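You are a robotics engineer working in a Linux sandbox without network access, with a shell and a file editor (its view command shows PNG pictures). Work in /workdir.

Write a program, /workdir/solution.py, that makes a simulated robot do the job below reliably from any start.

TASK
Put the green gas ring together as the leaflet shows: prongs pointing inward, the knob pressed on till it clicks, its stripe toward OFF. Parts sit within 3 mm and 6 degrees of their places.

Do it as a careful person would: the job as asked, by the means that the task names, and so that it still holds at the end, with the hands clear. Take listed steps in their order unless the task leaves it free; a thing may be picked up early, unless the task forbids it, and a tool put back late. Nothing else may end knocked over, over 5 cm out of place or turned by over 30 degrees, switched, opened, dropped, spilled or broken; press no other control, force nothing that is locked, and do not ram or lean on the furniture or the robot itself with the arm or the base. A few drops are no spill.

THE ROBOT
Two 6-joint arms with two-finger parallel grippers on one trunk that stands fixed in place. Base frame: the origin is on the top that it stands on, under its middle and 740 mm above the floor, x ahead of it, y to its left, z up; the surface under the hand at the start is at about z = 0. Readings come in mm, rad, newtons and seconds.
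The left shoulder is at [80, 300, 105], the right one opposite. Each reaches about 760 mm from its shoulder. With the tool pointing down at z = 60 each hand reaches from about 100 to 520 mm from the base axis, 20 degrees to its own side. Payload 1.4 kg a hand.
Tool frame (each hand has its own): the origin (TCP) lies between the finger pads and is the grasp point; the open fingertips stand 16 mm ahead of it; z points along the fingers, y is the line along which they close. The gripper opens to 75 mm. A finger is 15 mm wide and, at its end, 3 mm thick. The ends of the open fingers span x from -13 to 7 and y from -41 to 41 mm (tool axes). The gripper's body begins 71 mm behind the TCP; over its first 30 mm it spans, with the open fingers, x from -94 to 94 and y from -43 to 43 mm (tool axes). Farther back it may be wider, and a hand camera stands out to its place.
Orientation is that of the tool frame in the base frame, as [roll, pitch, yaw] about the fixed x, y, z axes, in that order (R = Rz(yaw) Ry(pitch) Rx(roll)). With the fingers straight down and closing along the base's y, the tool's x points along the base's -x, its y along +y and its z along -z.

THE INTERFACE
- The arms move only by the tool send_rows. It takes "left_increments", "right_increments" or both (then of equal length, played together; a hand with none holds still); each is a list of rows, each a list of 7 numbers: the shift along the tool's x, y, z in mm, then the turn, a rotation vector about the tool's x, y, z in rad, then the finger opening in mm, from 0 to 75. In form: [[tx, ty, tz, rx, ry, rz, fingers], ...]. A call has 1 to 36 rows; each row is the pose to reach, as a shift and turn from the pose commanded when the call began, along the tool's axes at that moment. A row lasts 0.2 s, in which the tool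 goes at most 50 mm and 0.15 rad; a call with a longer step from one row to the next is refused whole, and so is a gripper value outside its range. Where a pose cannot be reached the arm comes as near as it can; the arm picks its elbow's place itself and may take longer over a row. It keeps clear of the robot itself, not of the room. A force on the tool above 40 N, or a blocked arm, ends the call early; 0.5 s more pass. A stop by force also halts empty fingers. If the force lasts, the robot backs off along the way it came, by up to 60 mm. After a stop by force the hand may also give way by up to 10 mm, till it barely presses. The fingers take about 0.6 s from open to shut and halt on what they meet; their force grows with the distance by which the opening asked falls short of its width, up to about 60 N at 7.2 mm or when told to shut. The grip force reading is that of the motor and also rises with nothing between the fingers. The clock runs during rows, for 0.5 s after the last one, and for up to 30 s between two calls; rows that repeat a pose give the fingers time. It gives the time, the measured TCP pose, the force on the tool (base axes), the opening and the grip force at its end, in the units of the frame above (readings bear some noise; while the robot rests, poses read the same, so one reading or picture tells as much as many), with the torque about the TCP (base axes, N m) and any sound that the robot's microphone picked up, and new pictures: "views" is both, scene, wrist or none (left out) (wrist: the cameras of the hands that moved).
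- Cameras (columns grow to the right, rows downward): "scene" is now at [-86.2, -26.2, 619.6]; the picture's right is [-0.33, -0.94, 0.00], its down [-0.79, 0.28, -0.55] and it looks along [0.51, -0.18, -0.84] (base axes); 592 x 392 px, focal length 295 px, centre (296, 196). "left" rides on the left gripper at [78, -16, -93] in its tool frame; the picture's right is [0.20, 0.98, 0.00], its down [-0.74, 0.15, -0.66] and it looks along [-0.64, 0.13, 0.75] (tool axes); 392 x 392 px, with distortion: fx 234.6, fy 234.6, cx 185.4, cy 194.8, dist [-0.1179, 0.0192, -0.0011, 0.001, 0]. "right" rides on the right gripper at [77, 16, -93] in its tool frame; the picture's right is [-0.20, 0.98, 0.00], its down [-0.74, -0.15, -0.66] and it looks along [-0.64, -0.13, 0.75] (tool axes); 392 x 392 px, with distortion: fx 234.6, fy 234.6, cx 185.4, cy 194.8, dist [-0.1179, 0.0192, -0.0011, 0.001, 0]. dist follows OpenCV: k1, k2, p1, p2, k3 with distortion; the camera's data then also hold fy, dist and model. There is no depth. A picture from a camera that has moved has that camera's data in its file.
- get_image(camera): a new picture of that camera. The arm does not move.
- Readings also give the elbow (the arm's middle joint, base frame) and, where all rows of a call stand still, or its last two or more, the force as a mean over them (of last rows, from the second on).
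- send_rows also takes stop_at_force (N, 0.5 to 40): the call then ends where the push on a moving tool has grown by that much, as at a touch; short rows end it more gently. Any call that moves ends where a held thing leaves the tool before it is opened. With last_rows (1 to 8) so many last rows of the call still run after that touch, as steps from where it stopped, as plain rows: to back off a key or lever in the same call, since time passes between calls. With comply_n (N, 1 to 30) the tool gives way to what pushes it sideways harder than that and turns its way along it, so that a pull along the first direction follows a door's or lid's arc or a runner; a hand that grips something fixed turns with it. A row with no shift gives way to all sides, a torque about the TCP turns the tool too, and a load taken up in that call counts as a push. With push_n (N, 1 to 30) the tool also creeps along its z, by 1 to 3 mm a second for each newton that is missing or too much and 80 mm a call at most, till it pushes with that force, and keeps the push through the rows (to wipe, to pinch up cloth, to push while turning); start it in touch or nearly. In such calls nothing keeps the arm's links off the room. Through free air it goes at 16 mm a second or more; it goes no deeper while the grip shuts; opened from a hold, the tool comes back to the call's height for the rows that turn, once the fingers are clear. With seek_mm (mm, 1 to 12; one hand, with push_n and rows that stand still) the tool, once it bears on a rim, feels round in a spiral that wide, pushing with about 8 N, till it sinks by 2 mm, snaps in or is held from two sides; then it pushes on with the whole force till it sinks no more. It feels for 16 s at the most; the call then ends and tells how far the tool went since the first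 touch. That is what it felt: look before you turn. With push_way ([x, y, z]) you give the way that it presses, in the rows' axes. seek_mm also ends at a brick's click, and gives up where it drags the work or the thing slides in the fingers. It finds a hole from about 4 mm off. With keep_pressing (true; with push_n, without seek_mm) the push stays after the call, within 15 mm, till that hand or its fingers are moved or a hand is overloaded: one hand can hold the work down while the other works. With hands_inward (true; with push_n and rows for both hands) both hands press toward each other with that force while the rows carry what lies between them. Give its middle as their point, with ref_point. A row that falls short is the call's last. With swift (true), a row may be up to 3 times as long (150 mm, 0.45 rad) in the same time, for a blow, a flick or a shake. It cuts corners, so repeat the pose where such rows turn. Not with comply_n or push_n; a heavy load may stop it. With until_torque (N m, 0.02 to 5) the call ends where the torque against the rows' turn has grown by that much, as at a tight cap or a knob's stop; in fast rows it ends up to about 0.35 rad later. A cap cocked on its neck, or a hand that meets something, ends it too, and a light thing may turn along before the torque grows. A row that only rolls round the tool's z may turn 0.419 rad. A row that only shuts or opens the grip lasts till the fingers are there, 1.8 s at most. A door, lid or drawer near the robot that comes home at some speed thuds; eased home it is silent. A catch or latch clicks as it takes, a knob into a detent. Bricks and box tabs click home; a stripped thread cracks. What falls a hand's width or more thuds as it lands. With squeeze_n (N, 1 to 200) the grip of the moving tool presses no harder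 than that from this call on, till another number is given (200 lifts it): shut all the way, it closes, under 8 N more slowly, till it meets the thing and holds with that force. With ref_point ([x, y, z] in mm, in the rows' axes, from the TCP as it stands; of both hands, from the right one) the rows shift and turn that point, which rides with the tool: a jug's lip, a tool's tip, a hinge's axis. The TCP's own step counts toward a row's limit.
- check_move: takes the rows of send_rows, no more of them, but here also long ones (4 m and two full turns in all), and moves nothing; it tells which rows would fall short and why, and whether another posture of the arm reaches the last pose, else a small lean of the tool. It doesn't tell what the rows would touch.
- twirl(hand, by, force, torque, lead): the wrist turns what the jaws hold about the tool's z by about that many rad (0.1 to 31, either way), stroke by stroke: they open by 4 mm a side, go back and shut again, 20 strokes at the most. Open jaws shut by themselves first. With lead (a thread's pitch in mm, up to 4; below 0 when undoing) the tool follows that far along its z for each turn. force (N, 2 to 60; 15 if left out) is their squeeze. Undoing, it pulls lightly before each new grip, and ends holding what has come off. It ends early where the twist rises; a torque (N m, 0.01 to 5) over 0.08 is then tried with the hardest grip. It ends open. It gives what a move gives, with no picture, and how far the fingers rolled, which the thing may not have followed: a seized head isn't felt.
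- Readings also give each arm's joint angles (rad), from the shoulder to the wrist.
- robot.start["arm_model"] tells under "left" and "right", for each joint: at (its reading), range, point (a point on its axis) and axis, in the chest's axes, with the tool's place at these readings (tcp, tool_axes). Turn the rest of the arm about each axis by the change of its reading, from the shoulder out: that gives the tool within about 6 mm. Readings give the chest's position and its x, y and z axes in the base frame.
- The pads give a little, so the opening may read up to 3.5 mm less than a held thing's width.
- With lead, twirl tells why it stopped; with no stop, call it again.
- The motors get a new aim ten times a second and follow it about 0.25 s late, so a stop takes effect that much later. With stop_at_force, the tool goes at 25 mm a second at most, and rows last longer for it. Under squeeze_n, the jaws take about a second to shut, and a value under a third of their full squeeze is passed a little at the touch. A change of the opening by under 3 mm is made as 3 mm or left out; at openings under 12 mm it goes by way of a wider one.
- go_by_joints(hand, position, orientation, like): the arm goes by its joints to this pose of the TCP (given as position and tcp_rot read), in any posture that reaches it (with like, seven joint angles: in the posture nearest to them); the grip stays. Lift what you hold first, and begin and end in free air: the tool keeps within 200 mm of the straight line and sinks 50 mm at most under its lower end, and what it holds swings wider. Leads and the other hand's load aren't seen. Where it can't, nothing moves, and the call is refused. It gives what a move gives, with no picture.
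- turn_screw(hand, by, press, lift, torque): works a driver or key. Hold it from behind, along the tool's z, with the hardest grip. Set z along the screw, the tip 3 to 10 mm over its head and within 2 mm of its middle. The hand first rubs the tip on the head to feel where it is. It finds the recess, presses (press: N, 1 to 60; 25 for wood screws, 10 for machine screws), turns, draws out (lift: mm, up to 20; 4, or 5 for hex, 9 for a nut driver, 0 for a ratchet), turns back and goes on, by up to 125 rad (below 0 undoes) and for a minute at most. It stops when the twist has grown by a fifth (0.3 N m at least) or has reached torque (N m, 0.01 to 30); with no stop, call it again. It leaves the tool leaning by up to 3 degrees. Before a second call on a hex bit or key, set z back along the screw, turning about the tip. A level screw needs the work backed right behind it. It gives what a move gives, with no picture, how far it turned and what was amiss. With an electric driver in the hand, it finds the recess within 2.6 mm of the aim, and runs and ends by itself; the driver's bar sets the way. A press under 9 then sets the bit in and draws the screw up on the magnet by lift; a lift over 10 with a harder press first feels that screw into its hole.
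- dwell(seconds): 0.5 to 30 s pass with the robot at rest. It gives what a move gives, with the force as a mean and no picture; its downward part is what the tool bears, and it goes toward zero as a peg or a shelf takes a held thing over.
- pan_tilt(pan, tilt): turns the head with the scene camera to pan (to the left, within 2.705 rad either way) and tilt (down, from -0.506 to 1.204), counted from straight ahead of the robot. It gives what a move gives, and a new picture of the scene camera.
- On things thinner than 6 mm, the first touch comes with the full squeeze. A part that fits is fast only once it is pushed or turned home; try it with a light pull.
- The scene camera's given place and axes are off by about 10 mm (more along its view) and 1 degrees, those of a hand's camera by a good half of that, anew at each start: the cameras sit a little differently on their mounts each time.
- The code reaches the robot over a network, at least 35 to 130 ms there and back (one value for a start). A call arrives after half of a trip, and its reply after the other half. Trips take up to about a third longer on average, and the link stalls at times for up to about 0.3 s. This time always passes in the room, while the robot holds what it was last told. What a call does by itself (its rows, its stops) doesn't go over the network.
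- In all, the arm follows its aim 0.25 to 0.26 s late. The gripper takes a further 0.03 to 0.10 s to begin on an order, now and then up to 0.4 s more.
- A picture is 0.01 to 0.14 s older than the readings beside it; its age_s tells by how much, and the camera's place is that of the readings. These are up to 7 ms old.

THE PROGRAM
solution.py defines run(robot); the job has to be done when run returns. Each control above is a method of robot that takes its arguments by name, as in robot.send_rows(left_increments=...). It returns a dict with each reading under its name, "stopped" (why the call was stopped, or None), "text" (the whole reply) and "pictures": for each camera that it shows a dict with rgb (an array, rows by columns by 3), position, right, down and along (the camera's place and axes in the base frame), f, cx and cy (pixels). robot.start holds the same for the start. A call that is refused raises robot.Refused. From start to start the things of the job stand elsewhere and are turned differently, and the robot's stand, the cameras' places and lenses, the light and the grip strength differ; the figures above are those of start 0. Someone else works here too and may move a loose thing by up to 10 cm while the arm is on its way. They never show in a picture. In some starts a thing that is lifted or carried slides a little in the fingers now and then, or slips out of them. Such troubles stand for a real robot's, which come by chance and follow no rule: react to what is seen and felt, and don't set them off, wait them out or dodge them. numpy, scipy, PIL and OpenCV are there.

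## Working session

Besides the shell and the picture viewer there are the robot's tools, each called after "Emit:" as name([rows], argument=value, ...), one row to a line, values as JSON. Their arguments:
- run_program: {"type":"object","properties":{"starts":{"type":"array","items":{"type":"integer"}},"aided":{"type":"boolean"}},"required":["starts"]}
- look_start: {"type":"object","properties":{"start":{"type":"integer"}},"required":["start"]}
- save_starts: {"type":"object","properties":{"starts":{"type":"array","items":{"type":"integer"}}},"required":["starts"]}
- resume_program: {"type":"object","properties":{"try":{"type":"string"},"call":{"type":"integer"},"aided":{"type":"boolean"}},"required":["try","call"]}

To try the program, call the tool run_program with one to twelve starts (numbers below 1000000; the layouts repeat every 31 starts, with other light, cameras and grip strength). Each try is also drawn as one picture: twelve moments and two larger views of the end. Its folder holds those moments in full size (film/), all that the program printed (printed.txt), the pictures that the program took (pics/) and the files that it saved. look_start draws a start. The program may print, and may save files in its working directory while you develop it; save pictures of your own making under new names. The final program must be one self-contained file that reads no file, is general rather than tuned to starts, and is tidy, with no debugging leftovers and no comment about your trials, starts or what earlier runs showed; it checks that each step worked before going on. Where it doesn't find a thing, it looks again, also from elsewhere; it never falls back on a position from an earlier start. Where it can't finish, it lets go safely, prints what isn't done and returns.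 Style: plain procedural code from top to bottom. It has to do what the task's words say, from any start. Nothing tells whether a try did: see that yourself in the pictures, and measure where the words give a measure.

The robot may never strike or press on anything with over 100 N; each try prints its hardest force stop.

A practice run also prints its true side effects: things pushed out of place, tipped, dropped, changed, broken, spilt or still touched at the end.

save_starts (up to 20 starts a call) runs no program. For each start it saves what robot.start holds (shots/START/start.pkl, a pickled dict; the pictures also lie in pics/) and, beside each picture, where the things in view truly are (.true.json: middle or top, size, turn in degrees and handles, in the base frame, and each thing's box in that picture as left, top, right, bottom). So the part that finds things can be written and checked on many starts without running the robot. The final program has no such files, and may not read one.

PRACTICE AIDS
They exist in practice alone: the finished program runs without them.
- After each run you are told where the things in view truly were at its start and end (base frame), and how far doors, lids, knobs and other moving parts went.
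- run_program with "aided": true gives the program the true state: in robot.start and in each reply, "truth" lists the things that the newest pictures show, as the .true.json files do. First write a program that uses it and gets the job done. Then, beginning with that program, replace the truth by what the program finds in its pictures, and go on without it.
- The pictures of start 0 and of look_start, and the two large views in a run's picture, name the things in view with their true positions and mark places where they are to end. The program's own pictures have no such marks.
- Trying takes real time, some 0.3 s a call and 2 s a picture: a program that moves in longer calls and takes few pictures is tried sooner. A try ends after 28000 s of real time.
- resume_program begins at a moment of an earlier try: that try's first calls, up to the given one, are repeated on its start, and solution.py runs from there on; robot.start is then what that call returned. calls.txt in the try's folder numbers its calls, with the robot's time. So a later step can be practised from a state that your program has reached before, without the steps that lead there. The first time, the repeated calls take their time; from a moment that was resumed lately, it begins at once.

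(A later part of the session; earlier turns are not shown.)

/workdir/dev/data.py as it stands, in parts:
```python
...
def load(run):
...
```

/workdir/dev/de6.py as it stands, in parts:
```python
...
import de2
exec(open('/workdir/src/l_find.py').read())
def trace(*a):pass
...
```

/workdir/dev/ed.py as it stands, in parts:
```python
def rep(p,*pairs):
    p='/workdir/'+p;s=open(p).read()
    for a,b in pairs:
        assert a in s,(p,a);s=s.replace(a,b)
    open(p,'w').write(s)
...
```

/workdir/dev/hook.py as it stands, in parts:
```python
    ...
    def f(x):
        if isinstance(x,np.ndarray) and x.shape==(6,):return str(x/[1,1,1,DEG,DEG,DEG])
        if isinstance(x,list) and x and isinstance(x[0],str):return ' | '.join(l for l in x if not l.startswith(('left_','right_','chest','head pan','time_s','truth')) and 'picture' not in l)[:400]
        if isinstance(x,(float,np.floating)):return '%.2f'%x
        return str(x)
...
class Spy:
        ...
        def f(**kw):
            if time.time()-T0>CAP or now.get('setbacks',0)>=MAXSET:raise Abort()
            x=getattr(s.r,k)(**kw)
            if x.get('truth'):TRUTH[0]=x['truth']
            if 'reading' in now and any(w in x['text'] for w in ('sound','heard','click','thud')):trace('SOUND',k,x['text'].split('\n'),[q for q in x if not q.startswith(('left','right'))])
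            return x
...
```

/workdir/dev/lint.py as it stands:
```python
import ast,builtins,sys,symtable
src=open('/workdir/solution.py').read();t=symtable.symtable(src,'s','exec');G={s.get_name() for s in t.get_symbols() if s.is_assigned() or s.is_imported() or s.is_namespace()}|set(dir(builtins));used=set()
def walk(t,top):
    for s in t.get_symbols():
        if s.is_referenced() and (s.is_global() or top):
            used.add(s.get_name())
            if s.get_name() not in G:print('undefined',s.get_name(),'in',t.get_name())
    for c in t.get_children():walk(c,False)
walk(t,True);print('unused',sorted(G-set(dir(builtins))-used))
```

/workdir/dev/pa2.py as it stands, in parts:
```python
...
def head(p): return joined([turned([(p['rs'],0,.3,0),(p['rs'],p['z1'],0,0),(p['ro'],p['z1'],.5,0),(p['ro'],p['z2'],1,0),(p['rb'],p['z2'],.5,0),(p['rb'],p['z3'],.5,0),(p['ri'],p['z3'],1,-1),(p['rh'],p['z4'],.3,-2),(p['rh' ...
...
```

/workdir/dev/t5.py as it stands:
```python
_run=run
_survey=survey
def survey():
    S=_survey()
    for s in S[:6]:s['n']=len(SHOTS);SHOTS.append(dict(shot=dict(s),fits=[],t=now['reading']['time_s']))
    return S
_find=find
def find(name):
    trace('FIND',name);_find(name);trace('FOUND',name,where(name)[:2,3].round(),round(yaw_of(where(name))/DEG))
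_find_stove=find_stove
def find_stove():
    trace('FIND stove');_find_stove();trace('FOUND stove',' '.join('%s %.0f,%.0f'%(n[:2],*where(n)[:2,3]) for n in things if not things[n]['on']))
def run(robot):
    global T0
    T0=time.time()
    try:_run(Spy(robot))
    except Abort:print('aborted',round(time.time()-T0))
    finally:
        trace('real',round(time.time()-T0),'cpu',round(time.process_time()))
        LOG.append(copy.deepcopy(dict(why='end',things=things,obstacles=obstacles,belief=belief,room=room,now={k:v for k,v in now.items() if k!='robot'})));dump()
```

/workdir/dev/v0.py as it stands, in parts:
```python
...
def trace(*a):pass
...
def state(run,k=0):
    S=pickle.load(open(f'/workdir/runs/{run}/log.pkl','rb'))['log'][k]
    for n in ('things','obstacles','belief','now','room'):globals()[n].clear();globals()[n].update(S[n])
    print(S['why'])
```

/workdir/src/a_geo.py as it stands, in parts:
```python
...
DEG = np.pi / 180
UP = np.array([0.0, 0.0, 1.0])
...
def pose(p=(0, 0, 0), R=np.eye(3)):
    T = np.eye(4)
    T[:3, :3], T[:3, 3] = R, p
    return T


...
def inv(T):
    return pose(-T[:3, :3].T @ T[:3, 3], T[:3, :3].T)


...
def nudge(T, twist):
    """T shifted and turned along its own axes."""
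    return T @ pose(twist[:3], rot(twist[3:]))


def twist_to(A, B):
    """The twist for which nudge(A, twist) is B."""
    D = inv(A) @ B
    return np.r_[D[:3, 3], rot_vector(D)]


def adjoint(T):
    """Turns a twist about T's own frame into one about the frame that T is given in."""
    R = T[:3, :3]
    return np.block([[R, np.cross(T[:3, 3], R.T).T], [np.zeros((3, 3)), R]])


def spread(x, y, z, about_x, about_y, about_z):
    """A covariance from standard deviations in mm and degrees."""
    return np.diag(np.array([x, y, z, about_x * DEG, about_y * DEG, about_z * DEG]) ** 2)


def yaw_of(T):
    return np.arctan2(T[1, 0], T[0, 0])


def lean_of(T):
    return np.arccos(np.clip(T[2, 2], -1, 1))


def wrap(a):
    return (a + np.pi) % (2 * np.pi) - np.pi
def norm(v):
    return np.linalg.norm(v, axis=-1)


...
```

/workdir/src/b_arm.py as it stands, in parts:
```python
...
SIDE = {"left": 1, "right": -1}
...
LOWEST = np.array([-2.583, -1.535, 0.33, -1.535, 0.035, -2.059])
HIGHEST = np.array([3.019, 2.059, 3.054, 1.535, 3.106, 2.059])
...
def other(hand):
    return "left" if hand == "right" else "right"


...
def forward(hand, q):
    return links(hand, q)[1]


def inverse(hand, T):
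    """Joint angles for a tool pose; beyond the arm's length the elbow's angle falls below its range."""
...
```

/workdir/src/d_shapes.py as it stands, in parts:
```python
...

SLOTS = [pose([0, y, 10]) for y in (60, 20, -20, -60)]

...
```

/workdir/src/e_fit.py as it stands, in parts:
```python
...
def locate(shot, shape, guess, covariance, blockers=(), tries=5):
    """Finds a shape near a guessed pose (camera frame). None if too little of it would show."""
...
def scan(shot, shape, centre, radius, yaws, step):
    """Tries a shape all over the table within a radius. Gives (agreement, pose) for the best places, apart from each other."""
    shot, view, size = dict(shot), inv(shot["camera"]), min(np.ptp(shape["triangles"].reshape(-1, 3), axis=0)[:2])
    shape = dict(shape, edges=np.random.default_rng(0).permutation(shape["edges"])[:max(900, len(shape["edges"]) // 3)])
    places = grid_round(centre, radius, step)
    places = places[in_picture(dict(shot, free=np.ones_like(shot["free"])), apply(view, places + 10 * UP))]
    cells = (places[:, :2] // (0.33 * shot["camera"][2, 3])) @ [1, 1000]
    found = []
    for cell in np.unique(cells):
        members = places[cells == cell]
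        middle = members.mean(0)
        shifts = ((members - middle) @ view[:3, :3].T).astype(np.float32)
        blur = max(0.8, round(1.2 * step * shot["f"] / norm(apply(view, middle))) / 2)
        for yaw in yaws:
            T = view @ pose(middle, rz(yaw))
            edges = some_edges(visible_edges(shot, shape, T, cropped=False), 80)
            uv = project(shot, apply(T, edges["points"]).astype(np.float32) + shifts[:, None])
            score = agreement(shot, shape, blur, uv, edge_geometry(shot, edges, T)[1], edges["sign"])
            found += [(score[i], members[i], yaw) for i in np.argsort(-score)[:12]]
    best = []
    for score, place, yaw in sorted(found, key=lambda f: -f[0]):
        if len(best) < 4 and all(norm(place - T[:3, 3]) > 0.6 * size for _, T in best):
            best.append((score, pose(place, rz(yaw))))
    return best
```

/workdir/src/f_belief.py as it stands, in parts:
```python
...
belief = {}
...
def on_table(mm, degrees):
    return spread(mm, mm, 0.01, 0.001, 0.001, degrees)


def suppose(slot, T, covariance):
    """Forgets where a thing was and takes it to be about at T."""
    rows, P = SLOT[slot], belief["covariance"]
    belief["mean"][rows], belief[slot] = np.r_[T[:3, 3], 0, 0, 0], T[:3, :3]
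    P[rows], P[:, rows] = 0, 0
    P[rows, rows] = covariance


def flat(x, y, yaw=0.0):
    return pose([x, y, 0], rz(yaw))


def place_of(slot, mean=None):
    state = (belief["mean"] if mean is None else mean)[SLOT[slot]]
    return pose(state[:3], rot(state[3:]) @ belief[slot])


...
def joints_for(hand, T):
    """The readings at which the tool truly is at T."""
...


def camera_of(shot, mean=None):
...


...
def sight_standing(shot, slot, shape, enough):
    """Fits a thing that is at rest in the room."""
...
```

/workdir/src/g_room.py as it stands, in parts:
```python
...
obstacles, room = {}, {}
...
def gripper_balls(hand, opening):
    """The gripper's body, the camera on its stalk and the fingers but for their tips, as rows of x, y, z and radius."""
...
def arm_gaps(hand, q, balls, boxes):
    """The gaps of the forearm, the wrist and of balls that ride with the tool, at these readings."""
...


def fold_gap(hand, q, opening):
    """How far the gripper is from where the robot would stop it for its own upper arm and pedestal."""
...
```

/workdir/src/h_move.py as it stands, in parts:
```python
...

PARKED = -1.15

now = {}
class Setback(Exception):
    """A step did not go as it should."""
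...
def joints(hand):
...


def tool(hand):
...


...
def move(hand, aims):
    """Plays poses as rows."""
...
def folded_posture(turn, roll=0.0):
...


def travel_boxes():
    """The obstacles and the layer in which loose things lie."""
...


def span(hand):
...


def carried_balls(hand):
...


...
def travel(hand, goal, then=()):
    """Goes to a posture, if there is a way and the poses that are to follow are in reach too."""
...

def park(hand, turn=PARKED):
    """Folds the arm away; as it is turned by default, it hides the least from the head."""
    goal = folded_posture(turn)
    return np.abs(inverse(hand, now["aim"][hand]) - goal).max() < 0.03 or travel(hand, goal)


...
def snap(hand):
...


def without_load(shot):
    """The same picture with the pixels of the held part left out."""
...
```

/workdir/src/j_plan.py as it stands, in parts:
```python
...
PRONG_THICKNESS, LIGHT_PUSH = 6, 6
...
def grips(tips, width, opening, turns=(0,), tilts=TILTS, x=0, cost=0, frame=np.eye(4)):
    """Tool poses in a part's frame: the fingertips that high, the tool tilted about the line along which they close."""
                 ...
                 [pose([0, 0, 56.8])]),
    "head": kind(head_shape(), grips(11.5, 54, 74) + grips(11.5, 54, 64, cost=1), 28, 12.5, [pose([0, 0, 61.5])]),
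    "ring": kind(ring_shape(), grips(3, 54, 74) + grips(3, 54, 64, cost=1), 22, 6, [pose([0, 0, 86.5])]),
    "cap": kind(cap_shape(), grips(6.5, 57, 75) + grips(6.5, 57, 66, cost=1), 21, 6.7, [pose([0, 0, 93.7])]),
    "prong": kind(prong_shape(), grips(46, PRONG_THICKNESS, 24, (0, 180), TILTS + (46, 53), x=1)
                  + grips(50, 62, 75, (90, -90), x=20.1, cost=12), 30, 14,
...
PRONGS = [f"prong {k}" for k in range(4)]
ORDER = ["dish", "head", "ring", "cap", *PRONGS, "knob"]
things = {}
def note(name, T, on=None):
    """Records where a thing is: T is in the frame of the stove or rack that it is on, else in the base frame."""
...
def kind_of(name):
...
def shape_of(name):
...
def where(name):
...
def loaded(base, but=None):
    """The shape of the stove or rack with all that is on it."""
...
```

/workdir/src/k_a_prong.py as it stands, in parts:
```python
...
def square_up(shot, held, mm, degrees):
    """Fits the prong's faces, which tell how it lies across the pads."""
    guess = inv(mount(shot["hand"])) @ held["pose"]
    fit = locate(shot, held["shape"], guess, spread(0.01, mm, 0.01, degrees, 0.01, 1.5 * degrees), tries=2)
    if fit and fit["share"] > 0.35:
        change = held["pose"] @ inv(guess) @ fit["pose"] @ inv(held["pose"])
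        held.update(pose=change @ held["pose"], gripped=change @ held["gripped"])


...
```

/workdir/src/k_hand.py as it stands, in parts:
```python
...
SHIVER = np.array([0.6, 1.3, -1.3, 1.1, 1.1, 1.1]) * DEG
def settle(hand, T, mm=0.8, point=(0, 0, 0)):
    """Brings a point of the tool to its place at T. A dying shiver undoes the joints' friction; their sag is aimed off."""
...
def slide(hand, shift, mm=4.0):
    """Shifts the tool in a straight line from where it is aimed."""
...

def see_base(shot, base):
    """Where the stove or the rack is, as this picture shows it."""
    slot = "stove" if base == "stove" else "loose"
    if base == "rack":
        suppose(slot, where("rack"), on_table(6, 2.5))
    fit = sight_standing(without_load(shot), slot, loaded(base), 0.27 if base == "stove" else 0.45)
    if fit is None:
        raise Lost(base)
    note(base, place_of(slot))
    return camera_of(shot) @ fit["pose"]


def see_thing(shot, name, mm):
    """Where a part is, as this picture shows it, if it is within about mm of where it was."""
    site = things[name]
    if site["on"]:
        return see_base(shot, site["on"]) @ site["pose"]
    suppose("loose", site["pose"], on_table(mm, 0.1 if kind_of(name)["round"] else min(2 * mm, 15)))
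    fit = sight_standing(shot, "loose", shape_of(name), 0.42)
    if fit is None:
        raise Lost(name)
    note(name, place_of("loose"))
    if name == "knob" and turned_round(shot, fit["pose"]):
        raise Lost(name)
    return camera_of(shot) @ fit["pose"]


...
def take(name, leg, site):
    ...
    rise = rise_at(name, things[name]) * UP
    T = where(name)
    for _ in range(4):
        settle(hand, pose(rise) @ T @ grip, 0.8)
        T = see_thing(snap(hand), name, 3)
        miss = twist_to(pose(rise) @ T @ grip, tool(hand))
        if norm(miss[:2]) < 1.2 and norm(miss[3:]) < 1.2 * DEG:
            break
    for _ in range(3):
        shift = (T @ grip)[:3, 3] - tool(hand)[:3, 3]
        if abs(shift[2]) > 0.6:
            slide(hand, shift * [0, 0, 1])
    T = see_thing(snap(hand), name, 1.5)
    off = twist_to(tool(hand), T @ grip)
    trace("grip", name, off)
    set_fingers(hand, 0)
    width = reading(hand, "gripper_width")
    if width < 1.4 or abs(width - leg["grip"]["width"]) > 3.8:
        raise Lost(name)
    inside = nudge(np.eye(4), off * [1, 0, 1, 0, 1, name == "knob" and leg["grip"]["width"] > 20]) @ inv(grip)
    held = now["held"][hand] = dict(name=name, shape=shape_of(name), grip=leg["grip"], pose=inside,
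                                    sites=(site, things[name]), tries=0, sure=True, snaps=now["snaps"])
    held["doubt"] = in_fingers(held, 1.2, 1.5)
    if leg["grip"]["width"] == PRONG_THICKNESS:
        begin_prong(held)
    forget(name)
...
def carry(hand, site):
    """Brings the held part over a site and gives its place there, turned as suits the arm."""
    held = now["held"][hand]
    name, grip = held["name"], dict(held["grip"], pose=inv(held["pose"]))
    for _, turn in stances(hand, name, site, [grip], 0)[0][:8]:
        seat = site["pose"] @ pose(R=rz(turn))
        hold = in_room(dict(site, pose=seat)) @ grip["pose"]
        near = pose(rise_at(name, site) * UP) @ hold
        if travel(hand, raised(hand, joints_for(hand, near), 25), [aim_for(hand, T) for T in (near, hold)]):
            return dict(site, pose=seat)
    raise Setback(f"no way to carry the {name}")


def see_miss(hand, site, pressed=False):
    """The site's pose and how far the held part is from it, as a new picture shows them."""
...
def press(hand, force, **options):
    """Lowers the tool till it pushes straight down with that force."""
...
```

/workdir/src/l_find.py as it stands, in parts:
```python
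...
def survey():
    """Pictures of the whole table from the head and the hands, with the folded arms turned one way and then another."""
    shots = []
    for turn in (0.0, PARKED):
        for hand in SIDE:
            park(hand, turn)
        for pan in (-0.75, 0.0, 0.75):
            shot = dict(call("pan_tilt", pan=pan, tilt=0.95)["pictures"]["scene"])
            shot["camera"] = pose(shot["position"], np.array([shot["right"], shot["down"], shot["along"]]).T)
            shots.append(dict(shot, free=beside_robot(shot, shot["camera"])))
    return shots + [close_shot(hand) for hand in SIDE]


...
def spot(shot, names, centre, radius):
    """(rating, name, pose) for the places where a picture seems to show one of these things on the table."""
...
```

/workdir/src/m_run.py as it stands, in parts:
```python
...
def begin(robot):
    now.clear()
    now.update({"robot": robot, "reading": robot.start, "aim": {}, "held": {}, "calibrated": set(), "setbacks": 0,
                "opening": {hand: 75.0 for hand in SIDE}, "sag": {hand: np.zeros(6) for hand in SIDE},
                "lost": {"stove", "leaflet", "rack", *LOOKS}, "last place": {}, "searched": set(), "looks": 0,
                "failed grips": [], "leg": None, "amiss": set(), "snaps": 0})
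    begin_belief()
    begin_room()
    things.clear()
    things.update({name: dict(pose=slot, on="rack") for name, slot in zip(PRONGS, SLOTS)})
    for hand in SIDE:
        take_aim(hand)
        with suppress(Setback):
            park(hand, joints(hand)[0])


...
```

View /workdir/v/a.png

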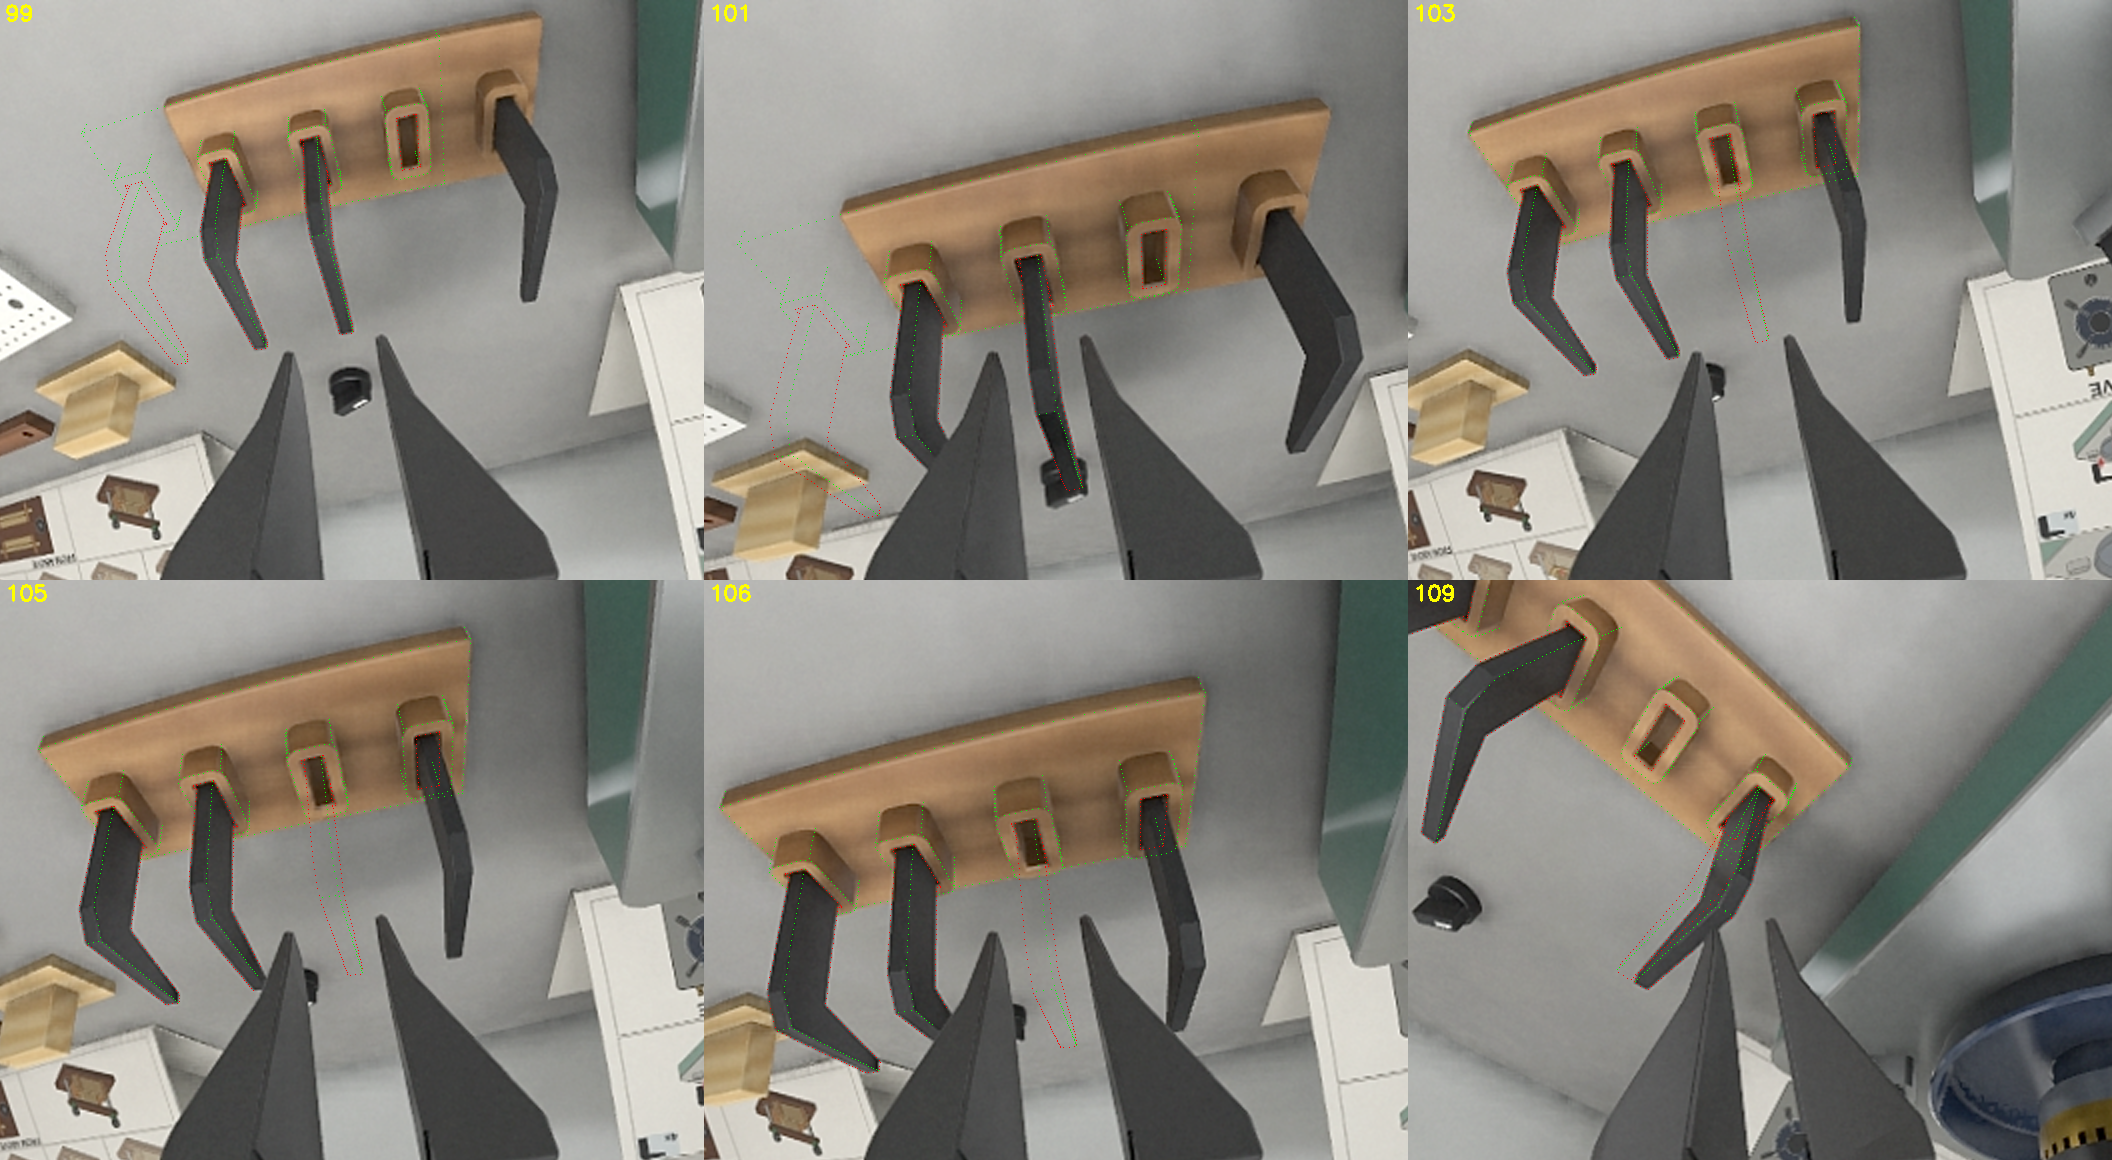

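```bash
cd /workdir/runs; grep -E "rack|fit (2841|3192)" 025_start57/trace.txt | head -24 | cut -c1-140; cat 025_start57/printed.txt | head; echo; for r in 025_start*; do echo -n "$r: "; grep -E "fit (3192|2841|2490|2139|1788) " $r/trace.txt | awk '{printf "%s ", $5}' | cut -c1-260; done
```

```text
115 #19 FIND rack
126 #20   spot rack rack 0.56
126 #20 FOUND rack [ 525. -365.] 28
522 #68    fit 3192 0.59 0.58 655 [-3.04 -0.3  -1.16 -0.16  0.12 -0.01]
539 #69    fit 3192 0.57 0.57 717 [ 0.36 -0.05 -0.53 -0.28  0.09  0.21]
542 #70    fit 3192 0.56 0.55 746 [-0.13 -0.25 -0.44 -0.33  0.09 -0.01]
547 #71    fit 2841 0.56 0.56 572 [-0.28 -0.64 -0.21 -0.29  0.05 -0.08]
831 #99    fit 2841 0.48 0.48 528 [-1.27 -2.45 -0.42 -0.15  0.03  0.19]
839 #100    fit 2841 0.49 0.49 592 [ 0.66  0.33  0.38 -0.23 -0.05  0.12]
844 #101    fit 2841 0.45 0.45 619 [ 0.1  -0.75  1.11 -0.28 -0.08 -0.01]
844 #101 SETBACK lost sight of the rack
846 #101 FIND rack
849 #102   spot rack rack 0.57
849 #102 FOUND rack [ 503. -332.] 29
857 #103    fit 2841 0.55 0.55 568 [ 1.52  2.49  0.8  -0.17 -0.13 -0.08]
865 #104    fit 2841 0.55 0.54 607 [-0.67 -1.85  0.46 -0.18 -0.05 -0.15]
869 #105    fit 2841 0.53 0.53 601 [ 0.38 -0.63  0.51 -0.24 -0.05 -0.01]
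874 #106    fit 2841 0.51 0.51 615 [ 0.46 -0.39  0.2  -0.21 -0.01  0.02]
886 #109    fit 2841 0.51 0.51 465 [ 0.36 -0.54  0.87 -0.15 -0.11 -0.01]
888 #110    fit 2841 0.59 0.59 471 [-1.07 -2.42  0.32 -0.11 -0.06 -0.19]
892 #111    fit 2841 0.67 0.67 435 [-0.49 -1.    0.9  -0.27 -0.03 -0.23]
898 #112    fit 2841 0.62 0.62 517 [-0.6   0.5  -0.29 -0.07 -0.01  0.29]
907 #113    fit 2841 0.61 0.61 597 [ 0.21  0.14  0.53 -0.15 -0.03  0.  ]
911 #114    fit 2841 0.60 0.60 643 [ 0.36 -0.29  0.83 -0.15 -0.06 -0.01]
aborted 2342

025_start32: 0.72 0.69 0.66 0.72 0.73 0.69 0.68 0.70 0.72 0.67 0.67 0.71 0.71 0.67 0.68 0.72 
025_start34: 0.74 0.73 0.71 0.72 0.72 0.74 0.69 0.71 
025_start47: 0.69 0.69 0.65 0.69 0.73 0.71 0.70 0.73 0.71 0.67 0.62 0.67 0.72 0.66 0.61 0.69 
025_start48: 0.69 0.67 0.64 0.69 0.69 0.70 0.69 0.77 0.67 0.61 0.62 0.66 0.58 
025_start57: 0.59 0.57 0.56 0.56 0.48 0.49 0.45 0.55 0.55 0.53 0.51 0.70 0.71 0.76 0.51 0.59 0.67 0.62 0.61 0.60 0.83 0.72 0.67 0.67 0.69 0.70 0.71 0.73 0.67 0.69 0.65 0.63 0.62 0.61 0.55 0.19 
025_start65: 025_start70: 0.67 0.65 0.65 0.68 0.65 0.62 0.63 0.62 0.65 0.66 0.62 0.60 0.63 0.63 0.61 0.61 0.61 0.63 
025_start79: 0.78 0.75 0.74 0.79 0.74 0.75 0.75 0.73 0.81 0.77 0.70 0.67 0.70 0.58 
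```

```bash
cd /workdir/dev; cp -r ../src src_bak5; cat > e26.py <<'EOF'
from ed import *
rep('src/k_a_prong.py',
('''        change = held["pose"] @ inv(guess) @ fit["pose"] @ inv(held["pose"])
        held.update(pose=change @ held["pose"], gripped=change @ held["gripped"])
''','''        held["gripped"] = nudge(held["gripped"], adjoint(inv(held["gripped"]) @ held["pose"]) @ twist_to(guess, fit["pose"]))
'''))
rep('src/h_move.py',
('''PARKED = -1.15
''','''ASIDE = np.array([-1.15, 0, 1.0, 1.5, np.pi / 2, 0])
'''),
('''def park(hand, turn=PARKED):
    """Folds the arm away; as it is turned by default, it hides the least from the head."""
    goal = folded_posture(turn)
    return''','''def park(hand, goal=ASIDE):
    """Takes the arm to a resting posture; by default high up and out of the other arm's way."""
    return'''))
rep('src/l_find.py',
('''    for turn in (0.0, PARKED):
        for hand in SIDE:
            park(hand, turn)''','''    for turn in (0.0, ASIDE[0]):
        for hand in SIDE:
            park(hand, folded_posture(turn))'''))
rep('src/m_run.py',('park(hand, joints(hand)[0])','park(hand, folded_posture(joints(hand)[0]))'))
rep('src/j_plan.py',
('grips(11.5, 54, 74) + grips(11.5, 54, 64, cost=1), 28,','grips(5, 54, 74) + grips(5, 54, 64, cost=1), 33,'),
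('grips(6.5, 57, 75) + grips(6.5, 57, 66, cost=1), 21,','grips(3, 57, 75) + grips(3, 57, 66, cost=1), 24,'),
('grips(46, PRONG_THICKNESS, 24,','grips(46, PRONG_THICKNESS, 30,'))
rep('src/k_hand.py',
('''def see_base(shot, base):
    """Where the stove or the rack is, as this picture shows it."""
    slot = "stove" if base == "stove" else "loose"
    if base == "rack":
        suppose(slot, where("rack"), on_table(6, 2.5))
    fit = sight_standing(without_load(shot), slot, loaded(base), 0.27 if base == "stove" else 0.45)
''','''def rack_near(shot, T):
    """The rack's slots look alike: this is T, or a place one slot along that fits the picture clearly better."""
    def merit(y):
        fit = locate(shot, loaded("rack"), inv(camera_of(shot)) @ T @ pose([0, y, 0]), spread(6, 6, 4, 1, 1, 2.5), tries=2)
        return (fit["merit"] if fit else 0) + 0.05 * (y == 0)

    return T @ pose([0, max((0, SLOT_PITCH, -SLOT_PITCH), key=merit), 0])


def see_base(shot, base):
    """Where the stove or the rack is, as this picture shows it."""
    shot, slot = without_load(shot), "stove" if base == "stove" else "loose"
    if base == "rack":
        suppose(slot, rack_near(shot, where("rack")), on_table(6, 2.5))
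    fit = sight_standing(shot, slot, loaded(base), 0.27 if base == "stove" else 0.45)
'''),
('''    suppose("loose", site["pose"], on_table(mm, 0.1 if kind_of(name)["round"] else min(2 * mm, 15)))
''','''    suppose("loose", site["pose"], spread(mm, mm, 3, 0.001, 0.001, 0.1 if kind_of(name)["round"] else 2 * mm))
'''),
('''    note(name, place_of("loose"))
''','''    note(name, flat(*place_of("loose")[:2, 3], yaw_of(place_of("loose"))))
'''),
('''    T = see_thing(snap(hand), name, 1.5)
    off = twist_to(tool(hand), T @ grip)
    trace("grip", name, off)
''','''    for _ in range(3):
        T = see_thing(snap(hand), name, 1.5)
        off = twist_to(tool(hand), T @ grip)
        trace("grip", name, off)
        if norm(off[:3]) < 2.4 or norm(off[:3]) > 10:
            break
        settle(hand, T @ grip, 1.2)
    if norm(off[:3]) > 3.5:
        raise Setback(f"the fingers do not come round the {name}")
'''),
('''    name, grip = held["name"], dict(held["grip"], pose=inv(held["pose"]))
''','''    name, grip = held["name"], dict(held["grip"], pose=inv(held["pose"]))
    park(other(hand))
'''))
rep('src/d_shapes.py',('SLOTS = [pose([0, y, 10]) for y in (60, 20, -20, -60)]','SLOT_PITCH = 40\nSLOTS = [pose([0, k * SLOT_PITCH, 10]) for k in (1.5, 0.5, -0.5, -1.5)]'))
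rep('src/e_fit.py',('> 0.6 * size for _, T in best','> 0.45 * size for _, T in best'))
EOF
python3 e26.py; cat data.py | head -40; cat > q1.py <<'EOF'
from v0 import *
state('025_start57',0)
L=pickle.load(open('/workdir/runs/025_start57/log.pkl','rb'))['shots']
things.update({name: dict(pose=slot, on="rack") for name, slot in zip(PRONGS, SLOTS)})
s=L[20]['shot'];s=dict(s,camera=camera_of(s))
for r,n,T in spot(s,['rack'],np.array([525,-365,0]),260):print(r,T[:2,3],yaw_of(T)/DEG)
for i in (20,68,69,70):
    s=L[i]['shot'];t=time.time();print(i,rack_near(s,flat(525,-365,28*DEG))[:2,3],rack_near(s,flat(505,-330,28*DEG))[:2,3],time.time()-t)
state('025_start70',0)
L=pickle.load(open('/workdir/runs/025_start70/log.pkl','rb'))['shots']
for i in (145,146,147,148):
    s=L[i]['shot'];T0=L[i]['fits'][0]['C']@L[i]['fits'][0]['guess']
    note('knob',flat(*T0[:2,3],yaw_of(T0)));b=dict(belief);b['covariance']=b['covariance'].copy();b['mean']=b['mean'].copy()
    T=see_thing(s,'knob',3);f=locate(s,shape_of('knob'),inv(camera_of(s))@T,spread(.1,.1,.1,.1,.1,.1));print(i,T[:3,3],f['share']);belief.update(b)
EOF
export OMP_NUM_THREADS=1 OPENBLAS_NUM_THREADS=1; python3 q1.py
```

```text
from xl import *
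import glob
def load(run):
    L=pickle.load(open(f'../runs/{run}/log.pkl','rb'));out=[]
    tr={}
    for l in L:
        t=l['r'].get('truth')
        if t:
            for x in (t['things'] if isinstance(t,dict) else t): tr.setdefault(x['name'],x)
    for l in L:
        if 'last' in l:
            for h,p in l['r']['pictures'].items():
                T=T_(np.c_[p['right'],p['down'],p['along']],p['position'])
                U,_,V=np.linalg.svd(T[:3,:3]);T[:3,:3]=U@V
                out.append(dict(h=h,p=p,T=T,r=l['last'],run=run,truth=tr,tag=l['tag']))
    return out
def proj(p,X):
    x=X[...,0]/X[...,2];y=X[...,1]/X[...,2]
    if 'dist' in p:
        k1,k2,p1,p2,_=p['dist'];r=np.minimum(x*x+y*y,3);k=1+k1*r+k2*r*r
        x,y=x*k+2*p1*x*y+p2*(r+2*x*x),y*k+p1*(r+2*y*y)+2*p2*x*y
    return np.stack([p['f']*x+p['cx'],p['f']*y+p['cy']],-1)
def ap(T,X): return X@T[:3,:3].T+T[:3,3]
def ortho(p,Tco,x0,x1,y0,y1,z,s):
    X,Y=np.meshgrid(np.arange(x0,x1,1/s),np.arange(y1,y0,-1/s))
    uv=proj(p,ap(Tco,np.stack([X,Y,X*0+z],-1))).astype(np.float32)
    return cv2.remap(p['rgb'],uv[...,0],uv[...,1],cv2.INTER_CUBIC)
def save(n,im): cv2.imwrite(f'../v/{n}.png',im[...,::-1])
def grid(ims,c):
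    h=max(i.shape[0] for i in ims);w=max(i.shape[1] for i in ims)
    M=np.zeros((h*((len(ims)+c-1)//c),w*c,3),np.uint8)
    for k,i in enumerate(ims):M[h*(k//c):h*(k//c)+i.shape[0],w*(k%c):w*(k%c)+i.shape[1]]=i
    return M
lost sight of the rack
0.7118969084070029 [ 504.33 -328.21] 28.57511061583608
0.5572292742607259 [ 523.86 -363.55] 28.515619245145828
0.5298658831249727 [ 484.92 -293.08] 28.54969895441066
0.4421525214193058 [ 465.61 -257.98] 28.536678332461527
20 [ 506.22 -329.68] [ 505. -330.] 0.4761314392089844
68 [ 506.22 -329.68] [ 505. -330.] 0.435103178024292
69 [ 506.22 -329.68] [ 505. -330.] 0.4470539093017578
70 [ 506.22 -329.68] [ 505. -330.] 0.5208837985992432
lost sight of the knob
145 [ 150.43 -221.45    5.55] 0.8202501291415275
146 [ 150.65 -221.65    6.03] 0.7660675387883966
147 [ 150.75 -221.7     6.11] 0.7530476063139941
148 [ 150.72 -221.58    5.38] 0.7832799181052409
```

```bash
cd /workdir/dev; cat > t6.py <<'EOF'
ORDER[:]=["knob",*PRONGS]
CAP=1500
RNG=[None]
def shivering(hand,poses,strengths):
    aims=[]
    for i,(T,a) in enumerate(zip(poses,strengths)):
        q=np.clip(joints_for(hand,T)+now["sag"][hand],LOWEST,HIGHEST)
        shiver=SHIVER*np.minimum(1,np.minimum(q-LOWEST,HIGHEST-q)/np.abs(SHIVER))*np.clip(fold_gap(hand,q,span(hand))/15,0.4,1)
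        aims.append(forward(hand,q+a*(-1)**i*shiver))
    move(hand,aims)
def lineup2(hand,site):
    held=now["held"][hand];low=kind_of(held["name"])["entry"]+4.5
    for look in range(6):
        seat,miss=see_miss(hand,site)
        trace("align",held["name"],miss)
        if low-3.5<miss[2]<low+5 and norm(miss[:2])<2 and norm(miss[3:]*[1,1,.5])<1.2*DEG:break
        if miss[2]>low+22 or norm(miss[:2])>5:settle(hand,pose((low+12)*UP)@seat@inv(held["pose"]),3,held["pose"][:3,3])
        else:settle(hand,pose(low*UP)@seat@inv(held["pose"]),1.5,held["pose"][:3,3])
    return seat
def trial(hand,site):
    rng=RNG[0];held=now["held"][hand];name=held["name"];entry=kind_of(name)["entry"];low=entry+4.5
    seat=lineup2(hand,site);P=inv(held["pose"])
    dx,dy=rng.choice([0,0,0,1.5,-1.5,3,-3]),rng.choice([0,0,1,-1,2,-2])
    at=lambda h,r=0,f=0:seat@pose([dx+r*np.cos(f),dy+r*np.sin(f),h])@P
    felt=lambda:twist_to(seat,tool(hand)@held["pose"])
    if rng.random()<0.12:
        settle(hand,at(low),0.6,held["pose"][:3,3]);m0=felt()
        press(hand,6,seek_mm=3);m1=m2=felt();tag='A 0 0 0'
    else:
        a,d,r=rng.choice([.35,.6,.9]),rng.choice([4,8]),rng.choice([2.5,5])
        shivering(hand,[at(h) for h in np.r_[[low]*4,np.linspace(low,entry-d,14),entry-d,entry-d]],[a]*17+[a*.6,a*.3,0]);m1=m0=felt()
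        if m1[2]>entry-2:
            u=np.linspace(0,1,36)
            shivering(hand,[at(entry-d,r*min(1,1.3*t,(1-t)*8),t*6*np.pi) for t in u],[a]*33+[a*.6,a*.3,0])
        m2=felt();tag='W %.2f %d %.1f'%(a,d,r)
    _,miss=see_miss(hand,site)
    trace('TRIAL',name.split()[0],hand,round(-np.arcsin(held['grip']['pose'][2,0])/DEG),site['on'],tag,float(dx),float(dy),m0,m2,miss)
    if miss[2]<entry-2 and rng.random()<.5:
        shivering(hand,[seat@pose([0,0,h])@P for h in np.r_[np.linspace(miss[2],-3,12),[-3]*6]],[.6]*15+[.4,.2,0])
        _,miss=see_miss(hand,site);trace('DOWN',name.split()[0],felt(),miss)
    slide(hand,(entry+7-miss[2])*UP)
_put=put
def put(hand,site):
    name=now["held"][hand]["name"]
    if RNG[0] is None:RNG[0]=np.random.default_rng(int(1e3*abs(where('stove')[0,3])))
    if site["on"] and now["held"][hand]["tries"]==1:
        s=carry(hand,site)
        for k in range(8 if name=='knob' else 7):trial(hand,s)
        now["held"][hand]["presses"]=0
    _put(hand,site)
def final_check():pass
_begin=begin
def begin(robot):
    _begin(robot);now["searched"]|={"dish","head","ring","cap"}
EOF
python3 build.py hook.py t5.py t6.py; python3 lint.py; cat build.py; python3 - <<'EOF'
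from v0 import *
import json
# is the raised rest posture clear of the wall and the leaflets in the states at hand?
for r in sorted(glob.glob('/workdir/runs/02[25]*')):
    try:S=pickle.load(open(r+'/log.pkl','rb'))['log'][-1]
    except Exception as e:continue
    belief.update(S['belief']);obstacles.clear();obstacles.update(S['obstacles'])
    print(r[-11:],[int(arm_gaps(h,ASIDE,gripper_balls(h,75),list(obstacles.values())).min()) for h in SIDE],end='; ')
print(forward('left',ASIDE)[:3,3])
EOF
```

```text
2108 lines
unused ['lean_of']
import sys,glob
s=''.join(open(f).read() for f in sorted(glob.glob('/workdir/src/*.py')))
for f in sys.argv[1:]: s+='\n\n'+open('/workdir/dev/'+f).read()
s=s.rstrip('\n')+'\n'
compile(s,'solution.py','exec');open('/workdir/solution.py','w').write(s);print(len(s.splitlines()),'lines')
022_start32 [183, 184]; 022_start34 [183, 183]; 022_start47 [183, 184]; 022_start48 [-148, 183]; 022_start49 [183, 184]; 022_start57 [-92, 183]; 025_start32 [183, 184]; 025_start34 [183, 183]; 025_start47 [183, 184]; 025_start48 [-149, 183]; 025_start57 [-105, 183]; 025_start65 [183, 183]; 025_start70 [183, 183]; 025_start79 [-137, 183]; [183.46 575.87 333.1 ]
```

```bash
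cd /workdir/dev; export OMP_NUM_THREADS=1 OPENBLAS_NUM_THREADS=1; python3 - <<'EOF'
from v0 import *
for r in ['025_start48','025_start57','025_start79','025_start70','025_start34']:
    S=pickle.load(open('/workdir/runs/'+r+'/log.pkl','rb'))['log'][-1]
    belief.update(S['belief']);obstacles.clear();obstacles.update(S['obstacles'])
    print(r,S['things']['stove']['pose'][:2,3],round(yaw_of(S['things']['stove']['pose'])/DEG),S['room']['back'])
    for nm,f in (('raised',lambda t:np.array([t,0,1,1.5,np.pi/2,0])),('r2',lambda t:np.array([t,-.25,1.3,1.5,np.pi/2,0])),('fold',folded_posture)):
      for h in SIDE:
        out=[]
        for t in (0,-.6,-1.15,-1.7,-2.2):
            g=arm_gaps(h,f(t),gripper_balls(h,75),list(obstacles.values()));out.append('%.0f %s'%(g.min(),list(obstacles)[g.argmin()]))
        print('  ',nm,h,out)
EOF
```

```text
025_start48 [ 320.07 -182.85] 47 147.46816303217258
   raised left ['-62 wall', '-150 wall', '-149 wall', '-74 wall', '62 wall']
   raised right ['184 right', '184 right', '184 right', '184 right', '184 right']
   r2 left ['-22 wall', '-91 wall', '-90 wall', '-32 wall', '77 wall']
   r2 right ['176 right', '176 right', '166 mast', '167 mast', '176 right']
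   fold left ['27 wall', '-16 wall', '-14 wall', '21 wall', "57 ('left side', 'tall')"]
   fold right ['90 right', '85 right', '86 right', '85 right', '88 right']
025_start57 [ 359.57 -160.52] 43 176.94004412172617
   raised left ['-32 wall', '-109 wall', '-105 wall', '-22 wall', '113 wall']
   raised right ['184 right', '184 right', '184 right', '184 right', '184 right']
   r2 left ['9 wall', '-49 wall', '-47 wall', '18 wall', '126 wall']
   r2 right ['176 right', '176 right', '166 mast', '167 mast', '176 right']
   fold left ['63 wall', '27 wall', '28 wall', "58 ('left side', 'tall')", "58 ('left side', 'tall')"]
   fold right ['89 right', '85 right', '82 right', '84 right', '88 right']
025_start79 [ 366.4 -137.6] 47 152.60762270628183
   raised left ['-48 wall', '-137 wall', '-137 wall', '-63 wall', '73 wall']
   raised right ['184 right', '184 right', '184 right', '184 right', '184 right']
   r2 left ['-9 wall', '-78 wall', '-78 wall', '-21 wall', '88 wall']
   r2 right ['176 right', '176 right', '165 mast', '166 mast', '176 right']
   fold left ['41 wall', '-2 wall', '-2 wall', '33 wall', "57 ('left side', 'tall')"]
   fold right ['90 right', '85 right', '85 right', '85 right', '87 right']
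025_start70 [345.53 149.09] -4 165.41911677142468
   raised left ['184 left', '184 left', '184 left', '184 left', '184 left']
   raised right ["138 ('right side', 'leaflet')", "158 ('right side', 'leaflet')", '184 right', '184 right', '184 right']
   r2 left ['177 left', '177 left', '168 mast', '168 mast', '177 left']
   r2 right ['177 right', "174 ('right side', 'tall')", '170 mast', '170 mast', "174 ('right side', 'tall')"]
   fold left ['93 left', '91 left', '85 left', '91 left', '93 left']
   fold right ["74 ('right side', 'tall')", "60 ('right side', 'tall')", "57 ('right side', 'tall')", "57 ('right side', 'tall')", "57 ('right side', 'tall')"]
025_start34 [331.09 108.02] -6 211.67577172413377
   raised left ['184 left', '184 left', '184 left', '184 left', '184 left']
   raised right ["128 ('right side', 'leaflet')", "144 ('right side', 'leaflet')", '184 right', '184 right', '184 right']
   r2 left ['176 left', '176 left', '167 mast', '167 mast', '176 left']
   r2 right ["170 ('right side', 'leaflet')", "170 ('right side', 'tall')", '169 mast', '169 mast', "170 ('right side', 'tall')"]
   fold left ['89 left', '88 left', '81 left', '88 left', '89 left']
   fold right ["64 ('right side', 'tall')", "60 ('right side', 'tall')", "55 ('right side', 'tall')", "55 ('right side', 'tall')", "55 ('right side', 'tall')"]
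```

```bash
cd /workdir/dev; cat > e27.py <<'EOF'
from ed import *
rep('src/h_move.py',
('''ASIDE = np.array([-1.15, 0, 1.0, 1.5, np.pi / 2, 0])
''','''OUTWARD = -1.15
'''),
('''def park(hand, goal=ASIDE):
    """Takes the arm to a resting posture; by default high up and out of the other arm's way."""
    return np.abs(inverse(hand, now["aim"][hand]) - goal).max() < 0.03 or travel(hand, goal)
''','''def rest(hand, goal):
    return np.abs(inverse(hand, now["aim"][hand]) - goal).max() < 0.03 or travel(hand, goal)


def park(hand):
    """Takes the arm out of the other one's way: high up and outward where there is room for that, else folded."""
    upright = [np.array([turn, 0, 1.0, 1.5, np.pi / 2, 0]) for turn in (OUTWARD, -2.2)]
    roomy = [q for q in upright if arm_gaps(hand, q, carried_balls(hand), travel_boxes()).min() > 40]
    return any(rest(hand, q) for q in [*roomy[:1], folded_posture(OUTWARD)])
'''))
rep('src/l_find.py',('(0.0, ASIDE[0])','(0.0, OUTWARD)'),('park(hand, folded_posture(turn))','rest(hand, folded_posture(turn))'))
rep('src/m_run.py',('park(hand, folded_posture(joints(hand)[0]))','rest(hand, folded_posture(joints(hand)[0]))'))
rep('src/a_geo.py',('''def lean_of(T):
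    return np.arccos(np.clip(T[2, 2], -1, 1))


''',''))
EOF
python3 e27.py; python3 build.py hook.py t5.py t6.py; python3 lint.py
```

```text
2110 lines
unused []
```

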